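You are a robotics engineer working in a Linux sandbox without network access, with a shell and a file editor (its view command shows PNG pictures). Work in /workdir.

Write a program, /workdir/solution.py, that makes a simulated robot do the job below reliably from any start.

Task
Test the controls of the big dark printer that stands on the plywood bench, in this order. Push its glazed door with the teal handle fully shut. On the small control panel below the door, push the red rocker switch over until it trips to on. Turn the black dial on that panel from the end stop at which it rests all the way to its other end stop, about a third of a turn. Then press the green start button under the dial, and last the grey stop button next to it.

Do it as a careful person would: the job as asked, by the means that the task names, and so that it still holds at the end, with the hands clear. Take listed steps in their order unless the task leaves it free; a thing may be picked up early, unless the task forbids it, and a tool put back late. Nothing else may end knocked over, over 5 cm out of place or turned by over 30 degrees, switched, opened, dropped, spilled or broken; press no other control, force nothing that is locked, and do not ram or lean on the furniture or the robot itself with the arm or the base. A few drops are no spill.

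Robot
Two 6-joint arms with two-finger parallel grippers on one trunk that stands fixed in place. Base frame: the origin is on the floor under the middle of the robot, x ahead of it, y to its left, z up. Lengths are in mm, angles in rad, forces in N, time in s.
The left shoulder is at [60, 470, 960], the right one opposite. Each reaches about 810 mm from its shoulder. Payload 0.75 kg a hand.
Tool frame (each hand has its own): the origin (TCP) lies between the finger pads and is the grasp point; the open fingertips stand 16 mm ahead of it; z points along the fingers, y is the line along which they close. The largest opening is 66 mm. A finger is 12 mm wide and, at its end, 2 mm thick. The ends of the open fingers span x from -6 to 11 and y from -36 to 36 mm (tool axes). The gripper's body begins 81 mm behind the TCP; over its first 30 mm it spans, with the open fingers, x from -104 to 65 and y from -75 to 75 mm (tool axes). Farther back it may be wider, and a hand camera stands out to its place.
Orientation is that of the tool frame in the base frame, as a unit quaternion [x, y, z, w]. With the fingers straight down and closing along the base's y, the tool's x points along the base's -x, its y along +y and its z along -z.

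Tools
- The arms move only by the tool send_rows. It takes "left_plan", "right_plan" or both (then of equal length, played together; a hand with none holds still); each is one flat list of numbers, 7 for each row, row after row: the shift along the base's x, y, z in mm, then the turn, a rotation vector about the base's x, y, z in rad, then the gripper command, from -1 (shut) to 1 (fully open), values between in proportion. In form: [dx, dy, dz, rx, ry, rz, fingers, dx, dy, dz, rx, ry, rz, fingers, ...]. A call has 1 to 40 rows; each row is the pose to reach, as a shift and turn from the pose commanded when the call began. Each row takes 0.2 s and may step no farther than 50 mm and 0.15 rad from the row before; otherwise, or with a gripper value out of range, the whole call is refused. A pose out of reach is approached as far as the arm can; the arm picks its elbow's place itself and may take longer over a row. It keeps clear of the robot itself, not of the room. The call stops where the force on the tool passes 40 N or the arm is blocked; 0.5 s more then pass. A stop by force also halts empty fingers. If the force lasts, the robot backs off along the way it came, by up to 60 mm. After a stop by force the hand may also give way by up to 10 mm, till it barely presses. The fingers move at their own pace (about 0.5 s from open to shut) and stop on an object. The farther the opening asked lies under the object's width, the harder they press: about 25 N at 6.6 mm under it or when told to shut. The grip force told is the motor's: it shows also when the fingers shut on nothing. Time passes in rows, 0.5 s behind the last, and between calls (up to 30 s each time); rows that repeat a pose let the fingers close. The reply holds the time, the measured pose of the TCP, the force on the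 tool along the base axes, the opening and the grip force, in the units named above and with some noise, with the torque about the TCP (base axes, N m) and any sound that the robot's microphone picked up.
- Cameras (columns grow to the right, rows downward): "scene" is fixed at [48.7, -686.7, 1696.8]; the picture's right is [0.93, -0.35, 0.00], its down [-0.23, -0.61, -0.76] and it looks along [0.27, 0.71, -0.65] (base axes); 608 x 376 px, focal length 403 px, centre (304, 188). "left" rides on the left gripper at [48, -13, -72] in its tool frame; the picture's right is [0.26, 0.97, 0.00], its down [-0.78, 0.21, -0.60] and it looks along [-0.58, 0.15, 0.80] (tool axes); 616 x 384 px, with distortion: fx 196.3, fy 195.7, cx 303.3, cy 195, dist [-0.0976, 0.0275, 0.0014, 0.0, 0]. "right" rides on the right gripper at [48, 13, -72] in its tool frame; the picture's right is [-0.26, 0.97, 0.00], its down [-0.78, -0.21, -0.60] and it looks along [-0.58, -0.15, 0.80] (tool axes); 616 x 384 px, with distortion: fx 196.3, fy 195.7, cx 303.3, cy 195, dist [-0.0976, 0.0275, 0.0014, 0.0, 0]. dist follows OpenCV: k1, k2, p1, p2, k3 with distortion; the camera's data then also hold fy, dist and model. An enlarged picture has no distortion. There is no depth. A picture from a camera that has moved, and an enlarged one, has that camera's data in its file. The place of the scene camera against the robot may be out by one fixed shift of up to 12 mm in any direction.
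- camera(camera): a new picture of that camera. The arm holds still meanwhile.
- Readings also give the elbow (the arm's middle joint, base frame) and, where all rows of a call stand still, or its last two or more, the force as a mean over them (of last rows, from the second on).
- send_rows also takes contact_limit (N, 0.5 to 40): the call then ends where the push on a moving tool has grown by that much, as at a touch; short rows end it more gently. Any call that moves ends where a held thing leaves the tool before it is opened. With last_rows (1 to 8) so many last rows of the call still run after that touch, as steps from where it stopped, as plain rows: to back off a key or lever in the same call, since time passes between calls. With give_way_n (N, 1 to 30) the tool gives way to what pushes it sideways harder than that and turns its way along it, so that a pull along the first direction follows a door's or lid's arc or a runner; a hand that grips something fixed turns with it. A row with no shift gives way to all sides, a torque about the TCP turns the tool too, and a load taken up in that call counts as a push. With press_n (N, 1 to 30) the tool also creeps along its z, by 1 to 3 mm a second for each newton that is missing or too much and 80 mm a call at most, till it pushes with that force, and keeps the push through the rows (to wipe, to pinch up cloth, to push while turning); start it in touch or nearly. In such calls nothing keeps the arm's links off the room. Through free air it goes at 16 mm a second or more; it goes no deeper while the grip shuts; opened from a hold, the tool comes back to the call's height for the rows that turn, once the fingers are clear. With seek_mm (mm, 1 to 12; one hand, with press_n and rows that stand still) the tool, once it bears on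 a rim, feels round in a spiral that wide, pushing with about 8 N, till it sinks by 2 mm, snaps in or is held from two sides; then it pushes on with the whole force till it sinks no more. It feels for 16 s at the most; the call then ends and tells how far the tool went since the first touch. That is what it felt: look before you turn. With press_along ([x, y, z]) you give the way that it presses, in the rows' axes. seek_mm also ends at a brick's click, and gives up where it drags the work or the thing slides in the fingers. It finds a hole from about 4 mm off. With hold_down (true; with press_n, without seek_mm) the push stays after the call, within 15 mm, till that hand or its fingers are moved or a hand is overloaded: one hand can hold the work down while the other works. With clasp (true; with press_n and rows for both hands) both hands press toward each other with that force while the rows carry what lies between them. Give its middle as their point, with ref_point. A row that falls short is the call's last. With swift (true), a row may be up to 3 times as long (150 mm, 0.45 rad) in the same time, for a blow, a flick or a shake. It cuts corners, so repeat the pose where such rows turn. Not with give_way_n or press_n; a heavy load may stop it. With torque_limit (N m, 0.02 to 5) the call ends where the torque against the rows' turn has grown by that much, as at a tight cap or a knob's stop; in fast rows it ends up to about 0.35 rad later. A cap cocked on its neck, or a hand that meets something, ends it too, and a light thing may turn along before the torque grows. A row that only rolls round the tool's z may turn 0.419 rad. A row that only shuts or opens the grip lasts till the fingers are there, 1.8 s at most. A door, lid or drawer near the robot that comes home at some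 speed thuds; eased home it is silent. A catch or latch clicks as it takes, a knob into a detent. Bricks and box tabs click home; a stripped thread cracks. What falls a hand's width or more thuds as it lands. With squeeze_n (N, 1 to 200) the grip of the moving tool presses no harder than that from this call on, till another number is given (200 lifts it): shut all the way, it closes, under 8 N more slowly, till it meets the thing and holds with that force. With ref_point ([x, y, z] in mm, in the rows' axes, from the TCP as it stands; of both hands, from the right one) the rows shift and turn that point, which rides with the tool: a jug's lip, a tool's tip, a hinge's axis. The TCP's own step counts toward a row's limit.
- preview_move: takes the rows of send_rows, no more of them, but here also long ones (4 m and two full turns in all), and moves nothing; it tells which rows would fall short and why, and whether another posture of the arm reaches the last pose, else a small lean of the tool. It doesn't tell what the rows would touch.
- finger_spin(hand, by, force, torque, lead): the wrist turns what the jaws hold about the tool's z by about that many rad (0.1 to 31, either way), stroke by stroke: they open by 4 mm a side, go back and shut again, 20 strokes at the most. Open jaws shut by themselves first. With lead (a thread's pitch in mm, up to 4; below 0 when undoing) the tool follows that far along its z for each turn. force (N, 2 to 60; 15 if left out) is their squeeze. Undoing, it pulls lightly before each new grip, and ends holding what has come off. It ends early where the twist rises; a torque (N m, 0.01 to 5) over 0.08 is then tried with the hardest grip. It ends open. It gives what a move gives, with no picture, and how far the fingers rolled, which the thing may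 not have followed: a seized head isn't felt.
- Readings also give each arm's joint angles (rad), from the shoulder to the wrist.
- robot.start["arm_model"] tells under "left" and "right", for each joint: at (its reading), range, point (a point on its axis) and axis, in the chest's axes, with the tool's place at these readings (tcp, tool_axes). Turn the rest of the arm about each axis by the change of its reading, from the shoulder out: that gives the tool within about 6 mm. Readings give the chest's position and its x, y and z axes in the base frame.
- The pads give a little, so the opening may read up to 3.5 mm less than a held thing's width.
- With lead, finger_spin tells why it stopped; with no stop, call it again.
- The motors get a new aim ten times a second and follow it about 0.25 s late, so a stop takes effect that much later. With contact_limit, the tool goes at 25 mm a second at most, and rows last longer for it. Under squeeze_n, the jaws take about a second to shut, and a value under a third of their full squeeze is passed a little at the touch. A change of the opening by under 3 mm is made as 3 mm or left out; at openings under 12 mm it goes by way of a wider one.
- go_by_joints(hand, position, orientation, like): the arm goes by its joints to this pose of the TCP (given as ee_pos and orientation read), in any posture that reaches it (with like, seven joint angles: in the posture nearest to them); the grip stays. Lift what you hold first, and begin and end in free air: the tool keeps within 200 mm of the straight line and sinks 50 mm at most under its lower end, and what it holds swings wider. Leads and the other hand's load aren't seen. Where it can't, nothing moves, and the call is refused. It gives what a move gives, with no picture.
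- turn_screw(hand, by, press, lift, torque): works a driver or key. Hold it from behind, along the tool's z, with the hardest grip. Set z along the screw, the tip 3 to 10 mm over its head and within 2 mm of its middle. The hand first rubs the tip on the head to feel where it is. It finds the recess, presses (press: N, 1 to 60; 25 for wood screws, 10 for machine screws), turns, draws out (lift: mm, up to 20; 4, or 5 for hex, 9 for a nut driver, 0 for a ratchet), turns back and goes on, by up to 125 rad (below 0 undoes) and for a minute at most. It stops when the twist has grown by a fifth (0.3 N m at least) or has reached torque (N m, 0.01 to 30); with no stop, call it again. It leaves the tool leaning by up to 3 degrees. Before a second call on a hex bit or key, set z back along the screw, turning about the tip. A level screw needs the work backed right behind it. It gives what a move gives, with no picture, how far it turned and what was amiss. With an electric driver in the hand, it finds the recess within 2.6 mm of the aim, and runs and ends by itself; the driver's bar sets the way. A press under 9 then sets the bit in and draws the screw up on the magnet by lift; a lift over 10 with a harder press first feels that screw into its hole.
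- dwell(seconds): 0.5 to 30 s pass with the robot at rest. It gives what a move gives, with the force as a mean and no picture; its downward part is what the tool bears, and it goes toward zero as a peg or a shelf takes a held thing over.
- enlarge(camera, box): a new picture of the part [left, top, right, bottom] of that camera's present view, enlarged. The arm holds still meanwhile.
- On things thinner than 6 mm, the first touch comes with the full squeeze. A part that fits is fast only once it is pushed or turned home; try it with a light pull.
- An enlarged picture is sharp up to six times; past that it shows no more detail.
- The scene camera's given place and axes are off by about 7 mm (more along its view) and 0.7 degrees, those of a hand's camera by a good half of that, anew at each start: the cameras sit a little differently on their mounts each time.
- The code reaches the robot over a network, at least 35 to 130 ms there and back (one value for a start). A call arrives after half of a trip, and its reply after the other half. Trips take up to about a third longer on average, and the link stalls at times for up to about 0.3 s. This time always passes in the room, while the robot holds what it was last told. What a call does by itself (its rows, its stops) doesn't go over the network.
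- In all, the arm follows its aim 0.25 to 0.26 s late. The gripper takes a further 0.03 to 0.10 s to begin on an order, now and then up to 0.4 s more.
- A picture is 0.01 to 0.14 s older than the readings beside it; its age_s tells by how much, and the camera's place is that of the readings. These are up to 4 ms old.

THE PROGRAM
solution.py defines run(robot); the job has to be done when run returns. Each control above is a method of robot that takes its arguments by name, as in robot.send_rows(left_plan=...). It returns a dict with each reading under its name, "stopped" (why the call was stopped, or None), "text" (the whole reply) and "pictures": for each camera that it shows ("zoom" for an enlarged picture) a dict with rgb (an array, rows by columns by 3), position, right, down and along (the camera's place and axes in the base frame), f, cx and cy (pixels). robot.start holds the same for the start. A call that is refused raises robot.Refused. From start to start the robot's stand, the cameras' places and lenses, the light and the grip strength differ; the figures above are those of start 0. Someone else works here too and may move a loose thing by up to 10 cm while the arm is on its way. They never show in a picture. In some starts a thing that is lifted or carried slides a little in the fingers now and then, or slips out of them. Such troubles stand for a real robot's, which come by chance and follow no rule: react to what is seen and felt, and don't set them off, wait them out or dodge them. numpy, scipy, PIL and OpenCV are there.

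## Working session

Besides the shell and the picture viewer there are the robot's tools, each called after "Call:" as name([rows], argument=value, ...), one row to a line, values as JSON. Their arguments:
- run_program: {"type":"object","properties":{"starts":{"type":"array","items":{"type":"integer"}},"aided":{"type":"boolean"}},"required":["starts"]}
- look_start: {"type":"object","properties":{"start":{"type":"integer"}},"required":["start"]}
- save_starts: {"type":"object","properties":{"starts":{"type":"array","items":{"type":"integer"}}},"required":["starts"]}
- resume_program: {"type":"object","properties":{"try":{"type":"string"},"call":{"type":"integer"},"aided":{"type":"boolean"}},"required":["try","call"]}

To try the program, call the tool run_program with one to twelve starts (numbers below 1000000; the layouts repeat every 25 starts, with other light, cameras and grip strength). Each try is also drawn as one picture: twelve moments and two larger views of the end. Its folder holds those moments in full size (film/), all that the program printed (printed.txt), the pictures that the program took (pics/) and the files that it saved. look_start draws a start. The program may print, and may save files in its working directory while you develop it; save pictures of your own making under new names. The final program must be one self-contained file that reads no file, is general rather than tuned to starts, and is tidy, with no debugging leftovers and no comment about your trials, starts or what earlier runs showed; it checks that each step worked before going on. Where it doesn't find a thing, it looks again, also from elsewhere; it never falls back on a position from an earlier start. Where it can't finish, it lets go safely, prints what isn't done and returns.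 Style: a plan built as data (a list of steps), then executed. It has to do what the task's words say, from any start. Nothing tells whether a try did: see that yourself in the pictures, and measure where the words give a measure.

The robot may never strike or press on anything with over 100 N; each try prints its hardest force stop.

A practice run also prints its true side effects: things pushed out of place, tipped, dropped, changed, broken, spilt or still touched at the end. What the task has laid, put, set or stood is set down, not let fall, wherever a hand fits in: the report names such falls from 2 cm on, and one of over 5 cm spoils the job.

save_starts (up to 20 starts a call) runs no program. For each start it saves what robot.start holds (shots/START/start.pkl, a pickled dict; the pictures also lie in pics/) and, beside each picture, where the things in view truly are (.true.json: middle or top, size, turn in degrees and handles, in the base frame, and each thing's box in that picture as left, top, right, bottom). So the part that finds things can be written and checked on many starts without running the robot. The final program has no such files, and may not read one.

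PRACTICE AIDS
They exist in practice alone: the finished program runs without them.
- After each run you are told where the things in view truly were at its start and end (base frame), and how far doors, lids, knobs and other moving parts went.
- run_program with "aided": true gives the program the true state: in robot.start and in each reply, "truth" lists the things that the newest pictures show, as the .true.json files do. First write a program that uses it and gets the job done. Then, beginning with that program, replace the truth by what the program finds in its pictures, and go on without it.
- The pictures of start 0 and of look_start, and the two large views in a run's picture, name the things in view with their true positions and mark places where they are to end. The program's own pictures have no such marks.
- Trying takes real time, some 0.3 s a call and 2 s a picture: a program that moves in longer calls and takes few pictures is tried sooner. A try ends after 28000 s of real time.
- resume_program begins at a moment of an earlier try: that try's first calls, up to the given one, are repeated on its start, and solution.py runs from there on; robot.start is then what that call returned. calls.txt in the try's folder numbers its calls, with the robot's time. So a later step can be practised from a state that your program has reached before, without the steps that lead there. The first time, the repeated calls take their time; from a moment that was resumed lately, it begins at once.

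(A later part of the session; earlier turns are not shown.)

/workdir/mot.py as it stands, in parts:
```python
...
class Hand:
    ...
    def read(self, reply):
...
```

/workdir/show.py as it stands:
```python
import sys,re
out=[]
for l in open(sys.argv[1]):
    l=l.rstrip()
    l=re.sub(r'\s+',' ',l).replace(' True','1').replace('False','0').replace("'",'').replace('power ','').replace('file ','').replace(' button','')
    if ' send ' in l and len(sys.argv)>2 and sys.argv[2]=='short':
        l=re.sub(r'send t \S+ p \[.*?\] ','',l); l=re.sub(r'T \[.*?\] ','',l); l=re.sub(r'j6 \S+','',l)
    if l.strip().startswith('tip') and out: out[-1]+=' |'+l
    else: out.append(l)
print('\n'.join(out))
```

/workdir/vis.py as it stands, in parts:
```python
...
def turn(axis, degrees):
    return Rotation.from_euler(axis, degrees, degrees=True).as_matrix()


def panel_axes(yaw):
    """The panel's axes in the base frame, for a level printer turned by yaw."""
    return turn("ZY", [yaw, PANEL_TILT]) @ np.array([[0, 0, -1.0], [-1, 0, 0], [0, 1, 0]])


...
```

```bash
cd /workdir && cat > fitroll.py <<'E'
import re,numpy as np,sys
exec(open('vis.py').read())
np.set_printoptions(precision=2,suppress=True,linewidth=200)
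for run in ('010_start35','010_start2'):
    L=open(f'runs/{run}/printed.txt').read().split('\n')
    rows=[];p=None;roll=None
    for l in L:
        m=re.search(r' p \[(.*?)\]',l)
        if m: p=np.array([float(x) for x in m.group(1).split(',')])
        if l.startswith('ROLL'): roll=float(l.split()[1])
        m=re.match(r'SEEN tcp \[(.*?)\]',l)
        if m and roll is not None:
            rows.append((roll,np.array([float(x) for x in m.group(1).split()]),p))
    P=panel_axes(0)
    FACING=np.array([[0,1,0],[1,0,0],[0,0,-1.]])
    A=[];b=[]
    for roll,t,p in rows:
        T=FACING@turn('z',roll)
        d=t-(p-rows[0][2])@P
        print(roll,d)
        for k in range(2):
            A.append([T[k,0],T[k,1],k==0,k==1]);b.append(d[k])
    x,*_=np.linalg.lstsq(np.array(A,float),np.array(b),rcond=None)
    print(run,x,(np.array(A,float)@x-b))
E
python fitroll.py; python - <<'E'
import pickle,numpy as np
s=pickle.load(open('/workdir/shots/2/start.pkl','rb'))
print(s['arm_model']['left'])
print(s.keys())
E
python show.py runs/009_start1/printed.txt | cut -c1-250 | head -120
```

```text
0.0 [-38.49  -7.31  95.77]
-30.0 [-40.44  -7.43  95.6 ]
-60.0 [-41.82  -8.84  94.91]
-30.0 [-40.16  -7.56  95.4 ]
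0.0 [-38.23  -7.21  95.24]
30.0 [-36.59  -7.42  94.74]
60.0 [-35.23  -8.03  94.83]
75.0 [-35.11  -7.93  94.72]
30.0 [-36.18  -7.14  95.05]
0.0 [-37.97  -7.24  95.68]
010_start35 [  3.39  -0.53 -37.94 -10.28] [ 0.02  0.42  0.34 -0.18  0.68 -0.21  0.06 -0.05 -0.24  0.32 -0.11  0.34 -0.04 -0.09  0.31 -0.96 -0.52  0.06 -0.5   0.35]
0.0 [-38.36  -8.26  96.21]
-30.0 [-39.96  -8.7   95.97]
-60.0 [-41.86 -10.83  95.92]
-30.0 [-39.96  -8.84  95.98]
0.0 [-38.44  -8.26  96.3 ]
30.0 [-36.21  -8.52  95.32]
60.0 [-34.99  -9.29  95.38]
75.0 [-34.94  -8.75  95.3 ]
30.0 [-36.04  -8.16  95.62]
0.0 [-37.84  -8.36  96.32]
010_start2 [  3.47  -0.84 -37.55 -11.56] [-0.03  0.17 -0.05 -0.27  0.88  0.27 -0.05 -0.14  0.05  0.18 -0.33  0.38  0.03  0.19  0.53 -1.1  -0.5   0.03 -0.55  0.28]
{'at': [-0.00175, -0.33685, 0.0, 1.58458, 0.00105, 1.90066, -0.00314], 'range': [[-3.05433, 3.05433], [-1.81514, 1.22173], [0.0, 0.0], [0.03491, 3.10669], [-3.05433, 3.05433], [-1.8326, 2.19911], [-3.05433, 3.05433]], 'point': [[60.0, 470.0, -48.0], [60.0, 470.0, 0.0], [60.0, 470.0, 0.0], [17.1, 469.9, 302.8], [206.7, 470.2, 366.3], [301.5, 470.4, 398.1], [300.8, 470.3, 293.3]], 'axis': [[0.0, 0.0, -1.0], [-0.0017, 1.0, 0.0], [0.0, 0.0, 0.0], [-0.0017, 1.0, 0.0], [-0.9483, -0.0016, -0.3174], [-0.0013, 1.0, -0.001], [0.0068, 0.001, 1.0]], 'slides': [False, False, False, False, False, False, False], 'tcp': [300.3, 470.2, 198.3], 'tool_axes': [[-1.0, 0.0011, 0.006], [0.0011, 1.0, -0.0011], [-0.006, -0.001, -1.0]]}
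dict_keys(['stopped', 'text', 'time', 'left_ee_pos', 'left_orientation', 'left_ft_force', 'left_torque', 'left_grip_width', 'left_grip_force', 'left_joint angles', 'left_elbow', 'right_ee_pos', 'right_orientation', 'right_ft_force', 'right_torque', 'right_grip_width', 'right_grip_force', 'right_joint angles', 'right_elbow', 'chest position', 'chest axes', 'pictures', 'arm_model'])
 #2 send t 50.5 p [375.9, 170.0, 863.3] F [5.7, -9.6, -11.1] T [-0.03, 0.32, -0.2] w 66.0 0.0 j6 -0.443 |tip [-110.36 -10.34 78.64] ang [ 0.31 -0.49 0.81]
 #3 send t 51.4 p [385.2, 172.4, 868.8] F [1.1, -6.6, -10.5] T [0.04, -0.23, 0.22] w 66.0 0.0 j6 -0.435 |tip [-112.69 -2.38 71.21] ang [ 0.09 -0.1 -0.23]
 #4 send t 52.4 p [403.5, 172.2, 873.3] F [-7.0, 9.0, 4.8] T [0.07, -0.24, 0.21] w 66.0 0.0 j6 -0.431 |tip [-112.29 7.17 54.86] ang [-0.65 0.53 -0.8 ]
 #5 truth {door: -0.0, switch: -12.0, dial: -60.0, start: -0.0, stop: -0.0}
 fit None None
 fit None None
 fit [0.13 0.22 0.74 0.04 0.02 0.14 0.04] [1111 0 0111]
SEEN tcp [-112.51 6.87 71.54] yaw -0.46 origin [469.46 59.15 846.98] lean [ 1.53 1.32 -2.07] rocker -11.3 dial -59.4
 #6 send t 54.4 p [417.9, 171.3, 861.4] F [-7.1, 8.5, 7.1] T [0.04, -0.23, 0.21] w 0.0 19.6 j6 -0.424 |tip [-111.83 -0.6 38.41] ang [ 0.37 -0.02 -0.26]
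 #7 send t 55.4 p [429.7, 171.4, 857.0] F [-7.3, 8.7, 6.5] T [0.05, -0.27, 0.26] w 0.0 19.3 j6 -0.415 |tip [-111.88 -1.45 25.86] ang [-0.17 0.45 0.04]
 #8 send t 56.3 p [436.8, 171.4, 855.4] F [-8.2, 9.2, 7.1] T [-0.03, -0.31, 0.25] w 0.0 19.5 j6 -0.419 |tip [-111.96 -1.28 18.59] ang [-0.06 -0.45 -0.45]
 #9 send t 57.2 p [440.5, 170.6, 851.9] F [-6.5, 9.5, 6.8] T [-0.11, 0.31, -0.01] w 0.0 19.8 j6 -0.421 |tip [-111.21 -3.58 14.06] ang [-0.02 -0.28 -0.13]
 #10 send t 58.2 p [441.9, 171.0, 852.3] F [-5.9, 9.4, 6.3] T [-0.05, 0.11, 0.1] w 0.0 19.5 j6 -0.422 | tip [-111.64 -2.76 12.83] dF [ 0.1 -0.32 -0.72]
 #11 send t 59.1 p [442.2, 170.7, 852.0] F [-7.6, 8.8, 6.4] T [-0.07, 0.15, 0.1] w 0.0 20.1 j6 -0.422 | tip [-111.34 -2.97 12.46] dF [ 0.71 -0.69 0.94]
 #12 send t 60.0 p [443.7, 170.7, 852.9] F [-7.5, 8.1, 7.4] T [-0.04, -0.13, 0.17] w 0.0 19.2 j6 -0.426 | tip [-111.34 -1.66 11.26] dF [1.41 0.3 1.12]
 #13 send t 61.0 p [444.2, 170.8, 852.9] F [-7.9, 9.8, 6.3] T [-0.01, -0.14, 0.19] w 0.0 19.2 j6 -0.426 | tip [-111.44 -1.53 10.78] dF [-0.29 -0.87 1.21]
 #14 truth {door: -0.0, switch: -12.0, dial: -60.0, start: -0.0, stop: -0.0}
 #15 send t 62.0 p [444.6, 170.7, 852.3] F [-11.4, 11.8, 8.4] T [0.04, -0.26, 0.06] w 0.0 19.4 j6 -0.426 | tip [-111.34 -1.99 10.23] dF [-2.26 0.18 5.17]
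 #16 send t 62.9 p [444.8, 170.7, 852.3] F [-12.4, 12.1, 7.7] T [0.02, -0.12, 0.01] w 0.0 20.1 j6 -0.426 | tip [-111.39 -1.94 10.04] dF [-2.55 -0.77 5.94]
 #17 send t 63.9 p [445.0, 170.7, 852.3] F [-14.3, 10.3, 7.9] T [0.03, -0.2, 0.15] w 0.0 19.2 j6 -0.426 | tip [-111.37 -1.88 9.85] dF [-0.74 -1.09 7.81]
 #18 send t 64.8 p [447.4, 170.6, 853.2] F [-11.5, 10.6, 9.1] T [-0.02, -0.27, 0.25] w 0.0 19.4 j6 -0.426 | tip [-111.28 -0.31 7.79] dF [-1.06 0.83 5.45]
 #19 truth {door: -0.0, switch: -0.2, dial: -60.0, start: -0.0, stop: -0.0}
 #20 send t 65.8 p [448.3, 170.6, 852.6] F [-10.8, 9.0, 8.8] T [0.01, -0.19, 0.06] w 0.0 19.7 j6 -0.426 click | tip [-111.29 -0.62 6.76] dF [0.53 0.74 4.68]
 #21 send t 66.7 p [448.5, 170.5, 852.5] F [-16.4, 14.1, 11.6] T [0.06, -0.1, 0.07] w 0.0 19.6 j6 -0.428 | tip [-111.22 -0.66 6.54] dF [-4.52 1.88 10.88]
 #22 send t 67.7 p [448.5, 170.5, 852.4] F [-17.6, 12.5, 11.9] T [0.06, 0.01, -0.08] w 0.0 19.6 j6 -0.428 | tip [-111.19 -0.78 6.51] dF [-2.91 1.84 12.1 ]
 #23 send t 68.6 p [448.6, 170.4, 852.4] F [-22.0, 16.0, 12.7] T [0.05, -0.05, -0.03] w 0.0 19.5 j6 -0.429 | tip [-111.09 -0.75 6.41] dF [-6.37 1.38 16.58]
 #24 truth {door: -0.0, switch: 12.0, dial: -60.0, start: -0.0, stop: -0.0}
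 #25 send t 69.6 p [448.7, 170.4, 852.3] F [-24.8, 18.2, 14.4] T [0.09, -0.04, -0.05] w 0.0 19.8 j6 -0.429 | tip [-111.1 -0.82 6.29] dF [-8.55 2.24 19.75]
 #26 truth {door: -0.0, switch: 12.0, dial: -60.0, start: -0.0, stop: -0.0}
 #27 send t 70.8 p [412.3, 171.6, 850.8] F [7.1, -9.9, -11.4] T [-0.04, 0.29, -0.26] w 0.0 19.8 j6 -0.424 |tip [-112.1 -12.49 40.87]
 #28 send t 71.9 p [387.6, 171.0, 870.9] F [6.4, -9.6, -10.1] T [0.02, 0.33, -0.19] w 65.7 0.2 j6 -0.422 |tip [-111.16 0.27 70.15] ang [-0.08 0.29 0.12]
 #29 truth {door: -0.0, switch: 12.0, dial: -60.0, start: -0.0, stop: -0.0}
 fit [0.3 0.17 0.6 0.17 5.35 0.14 0.1 0.14 0.12] [111111111]
SEEN tcp [-112.38 -0.35 84.54] yaw -0.08 origin [468.8 58.51 847.93] lean [ 1.15 1.11 -2.43] rocker 10.2 dial -60.0
 #30 send t 75.3 p [372.8, 60.6, 884.5] F [-1.9, 14.3, 5.5] T [0.02, 0.24, -0.35] w 65.7 0.0 j6 0.302 |tip [-2.13 8.77 86.37] ang [ 0.05 0.7 -0.23]
 #31 send t 76.3 p [385.7, 58.8, 871.3] F [-6.3, 14.1, 5.7] T [0.1, -0.18, 0.31] w 65.7 0.1 j6 0.316 |tip [-0.24 -0.42 70.32] ang [ 0.05 0.24 -0.06]
 #32 send t 77.2 p [402.9, 58.5, 866.2] F [-6.1, 13.7, 6.7] T [0.04, -0.15, 0.32] w 65.7 0.1 j6 0.316 |tip [ 0.02 -0.58 52.38] ang [ 0.06 0.3 -0.55]
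 #33 truth {door: -0.0, switch: 12.0, dial: -60.0, start: -0.0, stop: -0.0}
 fit None None
 #34 send t 78.3 p [416.2, 58.4, 862.8] F [-5.5, 13.9, 6.4] T [0.05, -0.17, 0.3] w 39.7 0.0 j6 0.309 |tip [ 0.17 -0.27 38.66] ang [ 0.21 -0.06 -0.26]
 #35 send t 79.3 p [428.6, 58.2, 858.8] F [-6.3, 13.0, 5.6] T [0.02, -0.2, 0.31] w 39.7 0.0 j6 0.309 |tip [ 0.46 -0.62 25.64] ang [-0.2 -0.28 0.01]
 #36 send t 80.2 p [437.8, 58.8, 856.3] F [-7.3, 13.0, 6.5] T [0.01, -0.21, 0.3] w 39.7 0.0 j6 0.298 |tip [-0.24 -0.54 16.11] ang [ 0.1 -0.1 0.12]
 #37 send t 81.1 p [446.1, 57.9, 855.2] F [-8.2, 13.5, 6.5] T [-0.01, -0.17, 0.33] w 39.7 0.1 j6 0.29 |tip [0.62 0.75 7.83] ang [-0.03 0.11 0.14]
 #38 truth {door: -0.0, switch: 12.0, dial: -60.0, start: -0.0, stop: -0.0}
 #39 send t 82.9 p [446.7, 57.5, 854.3] F [-5.7, 8.9, 4.6] T [0.01, -0.18, -0.04] w 22.0 14.1 j6 0.286
 #40 send t 83.9 p [446.7, 57.4, 854.3] F [-4.5, 8.6, 5.0] T [-0.02, -0.12, -0.11] w 22.0 14.2 j6 0.286 |tip [1.14 0.1 7. ]
 #41 send t 85.2 p [446.6, 57.9, 853.8] F [-6.8, 8.9, 5.2] T [0.0, -0.21, -0.12] w 22.0 13.9 j6 0.117 | tip [ 0.58 -0.46 6.96] Tz 0.02
 #42 truth {door: -0.0, switch: 12.0, dial: -49.7, start: -0.0, stop: -0.0}
 #43 send t 86.4 p [446.4, 58.2, 853.0] F [-4.4, -1.0, 1.7] T [-0.03, -0.02, 0.28] w 22.0 14.3 j6 -0.051 | tip [ 0.27 -1.34 6.93] Tz -0.10
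 #44 send t 87.6 p [446.4, 59.1, 852.5] F [-8.2, 9.9, 5.0] T [-0.1, 0.1, -0.31] w 22.0 13.9 j6 -0.229 | tip [-0.67 -1.82 6.79] Tz -0.01
 #45 send t 88.7 p [446.5, 59.7, 852.1] F [-8.5, 2.4, 3.7] T [0.02, -0.26, 0.13] w 22.0 13.5 j6 -0.401 | tip [-1.29 -2.22 6.59] Tz -0.03
 #46 send t 89.9 p [446.6, 60.2, 851.5] F [-6.4, -1.4, 2.1] T [-0.02, -0.28, 0.42] w 22.0 14.0 j6 -0.572 | tip [-1.82 -2.79 6.33] Tz -0.14
 #47 send t 91.0 p [447.2, 61.2, 850.3] F [-4.9, -2.1, 0.9] T [-0.11, -0.13, 0.26] w 22.0 14.2 j6 -0.749 | tip [-2.81 -3.86 5.42] Tz -0.18
 #48 truth {door: -0.0, switch: 12.0, dial: -5.6, start: -0.0, stop: -0.0}
 #49 send t 92.2 p [447.7, 62.2, 849.3] F [-5.8, -0.8, 1.2] T [-0.01, -0.36, 0.33] w 21.7 13.7 j6 -0.93 click | tip [-3.87 -4.78 4.67] Tz -0.12
 #50 send t 93.8 p [449.0, 63.6, 848.2] F [-5.6, -0.8, 0.0] T [-0.02, -0.5, 0.34] w 20.8 15.7 j6 -1.101 | tip [-5.33 -5.59 3.12] Tz -0.14
 #51 send t 95.0 p [449.3, 65.0, 848.8] F [-6.5, 0.0, 2.2] T [-0.19, -0.01, 0.18] w 20.8 15.0 j6 -1.274 | tip [-6.79 -4.97 3. ] Tz -0.23
 #52 send t 96.1 p [449.5, 65.9, 849.2] F [-7.6, 5.0, 2.3] T [-0.01, -0.64, 0.46] w 20.8 15.0 j6 -1.454 | tip [-7.76 -4.58 2.93] Tz -0.18
 #53 send t 97.2 p [450.6, 66.8, 850.4] F [-6.1, 3.0, 2.4] T [0.04, -0.64, 0.5] w 21.1 15.5 j6 -1.641 | tip [-8.66 -3.27 2.21] Tz -0.15
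 #54 truth {door: -0.0, switch: 12.0, dial: 30.3, start: -0.0, stop: -0.0}
 #55 send t 98.2 p [451.0, 67.1, 850.9] F [-7.9, 8.0, 3.8] T [-0.02, -0.45, 0.19] w 21.1 15.7 j6 -1.724 | tip [-8.97 -2.71 1.96] Tz -0.10
 #56 send t 99.2 p [451.7, 67.3, 851.6] F [-5.0, 0.7, 3.1] T [0.0, -0.59, 0.55] w 21.1 16.0 j6 -1.819 | tip [-9.15 -1.93 1.48] Tz -0.20
 #57 truth {door: -0.0, switch: 12.0, dial: 40.2, start: -0.0, stop: -0.0}
 #58 send t 100.2 p [451.8, 67.6, 852.1] F [-8.6, 9.5, 4.9] T [0.02, -0.58, 0.3] w 21.1 16.1 j6 -1.913 | tip [-9.48 -1.41 1.53] Tz -0.11
 #59 send t 101.1 p [452.7, 67.4, 852.5] F [-6.0, 5.0, 4.2] T [0.07, -0.63, 0.49] w 21.4 16.2 j6 -2.0 | tip [-9.25 -0.84 0.77] Tz -0.12
 #60 truth {door: -0.0, switch: 12.0, dial: 50.4, start: -0.0, stop: -0.0}
 #61 truth {door: -0.0, switch: 12.0, dial: 50.4, start: -0.0, stop: -0.0}
 #62 send t 102.8 p [453.0, 68.1, 853.3] F [-0.5, 2.4, 0.8] T [-0.06, 0.1, -0.25] w 39.7 0.1 j6 -2.0
 #63 send t 103.7 p [453.0, 68.1, 853.4] F [0.8, 2.1, 0.6] T [-0.02, 0.05, -0.21] w 39.7 0.1 j6 -2.0
 #64 send t 104.8 p [405.4, 57.7, 851.5] F [6.7, -14.7, -9.6] T [-0.09, 0.22, -0.32] w 40.3 0.2 j6 -1.998
 #65 send t 108.2 p [386.0, 60.8, 870.6] F [3.2, -3.1, -8.1] T [-0.03, 0.24, -0.32] w 66.0 0.0 j6 -0.757 |tip [-2.59 -1.08 69.85] ang [ 1.49 -0.19 0.63]
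 #66 truth {door: -0.0, switch: 12.0, dial: 51.9, start: -0.0, stop: -0.0}
 fit [0.29 0.39 0.3 0.12 0.43 0.07 0.18 0.17 0.53] [111111111]
SEEN tcp [ 0.83 0.11 86. ] yaw -0.43 origin [468.64 61.02 846.79] lean [ 1.48 0.59 -2.72] rocker 10.7 dial 52.2
 #67 send t 109.8 p [364.6, 70.9, 854.8] F [4.4, -13.7, -8.8] T [-0.02, 0.26, -0.03] w 66.0 0.1 j6 -0.623 |tip [ -9.09 -20.86 86.29] ang [-0.07 0.5 -0.82]
 #68 send t 110.7 p [378.5, 72.8, 854.0] F [-5.0, 9.6, 2.2] T [0.0, -0.2, 0.29] w 66.0 0.0 j6 -0.632 |tip [-11.02 -17.93 72.72] ang [-0.34 0.02 -0.44]
 #69 send t 111.7 p [396.1, 70.8, 845.7] F [-5.1, 13.2, 7.2] T [0.02, -0.26, 0.13] w 66.0 0.1 j6 -0.632 |tip [ -9.25 -20.97 53.5 ] ang [ 0.02 0.35 -0.75]
 #70 truth {door: -0.0, switch: 12.0, dial: 51.9, start: -0.0, stop: -0.0}
 fit [0.46 0.29 0.39 0.17 0.09 0.02 0.21 0.08 0.57] [111111111]
SEEN tcp [-10.75 -21.23 69.92] yaw -0.41 origin [469.08 59.54 846.84] lean [ 1.41 0.86 -2.74] rocker 10.5 dial 52.3
 #71 send t 113.1 p [409.6, 71.0, 837.3] F [-6.4, 11.9, 7.3] T [0.04, -0.33, 0.14] w 45.9 0.0 j6 -0.639 |tip [-11.04 -25.58 38.63] ang [-0.01 0.02 -0.06]
 #72 send t 114.5 p [423.1, 69.1, 833.2] F [-3.6, 7.2, 4.9] T [0.05, -0.28, 0.14] w 10.8 0.1 j6 -0.653 |tip [ -9.2 -25.84 24.51] ang [-0.15 -0.14 0.12]
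 #73 send t 115.5 p [433.1, 71.8, 830.4] F [-8.1, 13.1, 8.1] T [0.06, -0.21, 0.33] w 0.0 5.7 j6 -0.653 |tip [-11.98 -25.72 14.14] ang [-0.11 0.09 0.44]
 #74 send t 116.4 p [437.8, 69.6, 829.3] F [-7.0, 12.6, 7.6] T [0.09, -0.31, 0.12] w 0.0 5.5 j6 -0.654 |tip [ -9.87 -25.52 9.31] ang [ 0.11 -0.08 -0.41]
 #75 send t 117.3 p [439.1, 70.0, 828.9] F [-7.0, 13.8, 7.2] T [0.05, -0.29, 0.2] w 0.0 4.8 j6 -0.656 | tip [-10.3 -25.6 7.95] dF [-1.2 -0.39 -0.1 ]
 #76 send t 118.3 p [440.6, 69.5, 828.5] F [-6.8, 13.3, 7.3] T [0.01, -0.25, 0.22] w 0.0 5.3 j6 -0.656 | tip [ -9.83 -25.57 6.39] dF [-0.7 -0.23 -0.27]
 #77 send t 119.2 p [441.3, 70.0, 828.3] F [-7.3, 10.7, 6.5] T [0.01, -0.24, 0.29] w 0.0 5.4 j6 -0.658 | tip [-10.35 -25.57 5.67] dF [ 1.9 -1.14 -0.03]
 #78 send t 120.2 p [441.6, 70.0, 828.4] F [-7.9, 12.4, 7.3] T [0.02, -0.22, 0.24] w 0.0 5.3 j6 -0.658 | tip [-10.34 -25.39 5.41] dF [ 0.21 -0.54 0.78]
 #79 truth {door: -0.0, switch: 12.0, dial: 51.9, start: -0.0, stop: -0.0}
 #80 send t 121.2 p [442.7, 69.5, 828.0] F [-7.3, 13.7, 7.5] T [0.01, -0.19, 0.29] w 0.0 5.3 j6 -0.66 | tip [ -9.87 -25.49 4.24] dF [-1.1 -0.18 0.27]
 #81 send t 122.1 p [443.2, 69.3, 827.8] F [-8.1, 11.3, 6.0] T [0.0, -0.22, 0.28] w 0.0 5.1 j6 -0.66 | tip [ -9.62 -25.55 3.7 ] dF [ 1.31 -1.84 0.61]
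 #82 send t 123.1 p [443.8, 69.4, 827.5] F [-10.0, 13.8, 7.7] T [0.01, -0.2, 0.29] w 0.0 5.0 j6 -0.66 click | tip [ -9.75 -25.64 3.04] dF [-1.18 -0.73 2.92]
 #83 send t 124.0 p [444.5, 69.4, 827.4] F [-11.7, 16.9, 9.3] T [0.01, -0.16, -0.02] w 0.0 5.6 j6 -0.66 | tip [ -9.78 -25.55 2.34] dF [-4.27 0.33 5.02]
 #84 truth {door: -0.0, switch: 12.0, dial: 51.9, start: 2.0, stop: -0.0}
 #85 send t 125.0 p [444.6, 69.3, 827.3] F [-14.3, 17.9, 10.0] T [-0.06, -0.09, -0.07] w 0.0 5.4 j6 -0.66 | tip [ -9.65 -25.62 2.22] dF [-5.25 0.28 7.71]
 #86 send t 125.9 p [444.6, 69.2, 827.3] F [-15.0, 14.3, 10.6] T [0.03, -0.11, -0.08] w 0.0 4.6 j6 -0.66 | tip [ -9.6 -25.62 2.22] dF [-1.64 0.68 8.53]
 #87 send t 126.9 p [444.7, 69.1, 827.2] F [-18.8, 19.5, 11.2] T [-0.02, -0.12, -0.08] w 0.0 5.3 j6 -0.66 | tip [ -9.5 -25.69 2.09] dF [-6.82 0.19 12.38]
 #88 send t 127.8 p [444.8, 69.1, 827.2] F [-21.8, 24.2, 14.5] T [-0.06, 0.04, -0.25] w 0.0 5.6 j6 -0.66 | tip [ -9.52 -25.66 2. ] dF [-11.49 2.53 16.21]
 #89 truth {door: -0.0, switch: 12.0, dial: 51.9, start: 2.0, stop: -0.0}
 #90 truth {door: -0.0, switch: 12.0, dial: 51.9, start: 2.0, stop: -0.0}
 #91 send t 129.1 p [409.6, 71.9, 821.6] F [6.4, -12.8, -11.2] T [-0.04, 0.24, -0.34] w 0.0 4.9 j6 -0.646 |tip [-12.08 -40.9 34.31]
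 #92 send t 130.3 p [380.2, 70.3, 847.8] F [6.0, -12.7, -10.5] T [-0.03, 0.27, -0.29] w 65.7 0.1 j6 -0.635 |tip [-10.11 -23.5 69.78] ang [-0.09 0.34 0.02]
 #93 truth {door: -0.0, switch: 12.0, dial: 51.9, start: -0.0, stop: -0.0}
 fit [0.54 0.25 0.41 0.21 0.34 0.08 0.17 0.03 0.56] [111111111]
SEEN tcp [ -9.98 -23.56 85.73] yaw -0.41 origin [469.03 59.68 846.82] lean [ 1.47 0.97 -2.63] rocker 11.0 dial 52.4
 #94 send t 131.8 p [364.6, 50.4, 860.7] F [-1.9, 12.4, 3.3] T [-0.09, 0.16, -0.31] w 65.7 0.1 j6 -0.682 |tip [ 10.04 -15.32 88.14] ang [-0.04 0.38 -1.16]
 #95 send t 132.8 p [379.2, 48.3, 850.1] F [-5.5, 13.7, 6.3] T [0.01, -0.19, 0.3] w 65.7 0.1 j6 -0.693 |tip [ 12.07 -21.59 71.17] ang [-0.18 -0.03 -0.4 ]
 #96 send t 133.8 p [396.2, 49.8, 840.9] F [-6.2, 13.6, 8.1] T [-0.01, -0.03, 0.18] w 65.7 0.0 j6 -0.693 |tip [ 10.42 -25.79 52.3 ] ang [-0.06 -0.18 -0.17]
 #97 truth {door: -0.0, switch: 12.0, dial: 51.9, start: -0.0, stop: -0.0}
 fit [0.3 0.38 1.16 0.28 0.1 0.05 0.25 0.32 0.64] [111111111]
SEEN tcp [ 11.09 -25.43 67.44] yaw -0.54 origin [468.13 60.21 846.76] lean [ 1.62 1.38 -2.45] rocker 10.6 dial 52.0
 #98 send t 135.3 p [409.7, 49.4, 837.1] F [-4.4, 8.0, 5.0] T [0.08, -0.23, 0.22] w 40.6 0.0 j6 -0.691 |tip [ 11.37 -25.34 37.41] ang [-0.02 0.07 0.25]
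 #99 send t 136.2 p [420.3, 51.5, 833.1] F [-6.6, 13.3, 8.7] T [0.03, -0.01, 0.19] w 20.5 0.0 j6 -0.689 |tip [ 9.17 -26.32 26.14] ang [-0.04 -0.09 0.09]
 #100 send t 137.3 p [432.0, 49.6, 829.8] F [-6.8, 12.5, 7.4] T [-0.07, 0.09, 0.03] w 0.0 9.4 j6 -0.696 |tip [ 10.92 -26.22 13.96] ang [ 0.1 0.07 -0.09]
 #101 send t 138.3 p [436.9, 50.3, 830.0] F [-7.5, 13.5, 7.6] T [-0.01, -0.17, 0.28] w 0.0 9.5 j6 -0.7 |tip [ 10.14 -24.58 9.31] ang [ 0.26 0.39 -0.12]
 #102 send t 139.2 p [438.3, 50.0, 829.2] F [-6.0, 13.5, 6.7] T [-0.01, -0.16, 0.31] w 0.0 9.3 j6 -0.7 | tip [ 10.42 -24.97 7.75] dF [-0.01 -0.45 -1.69]
 #103 send t 140.2 p [439.2, 49.8, 828.5] F [-7.7, 13.4, 6.2] T [-0.01, -0.18, 0.27] w 0.0 9.5 j6 -0.702 | tip [ 10.61 -25.39 6.69] dF [ 0.1 -1.4 -0.19]
 #104 send t 141.1 p [439.4, 49.8, 828.1] F [-6.6, 12.4, 7.4] T [0.01, -0.16, 0.31] w 0.0 10.0 j6 -0.702 | tip [ 10.61 -25.72 6.38] dF [ 1.09 0.06 -0.93]
 #105 send t 142.0 p [441.1, 49.2, 827.4] F [-7.5, 14.3, 6.6] T [-0.02, -0.19, 0.3] w 0.0 9.4 j6 -0.705 | tip [ 11.17 -25.92 4.55] dF [-0.8 -0.96 -0.27]
 #106 truth {door: -0.0, switch: 12.0, dial: 51.9, start: -0.0, stop: -0.0}
```

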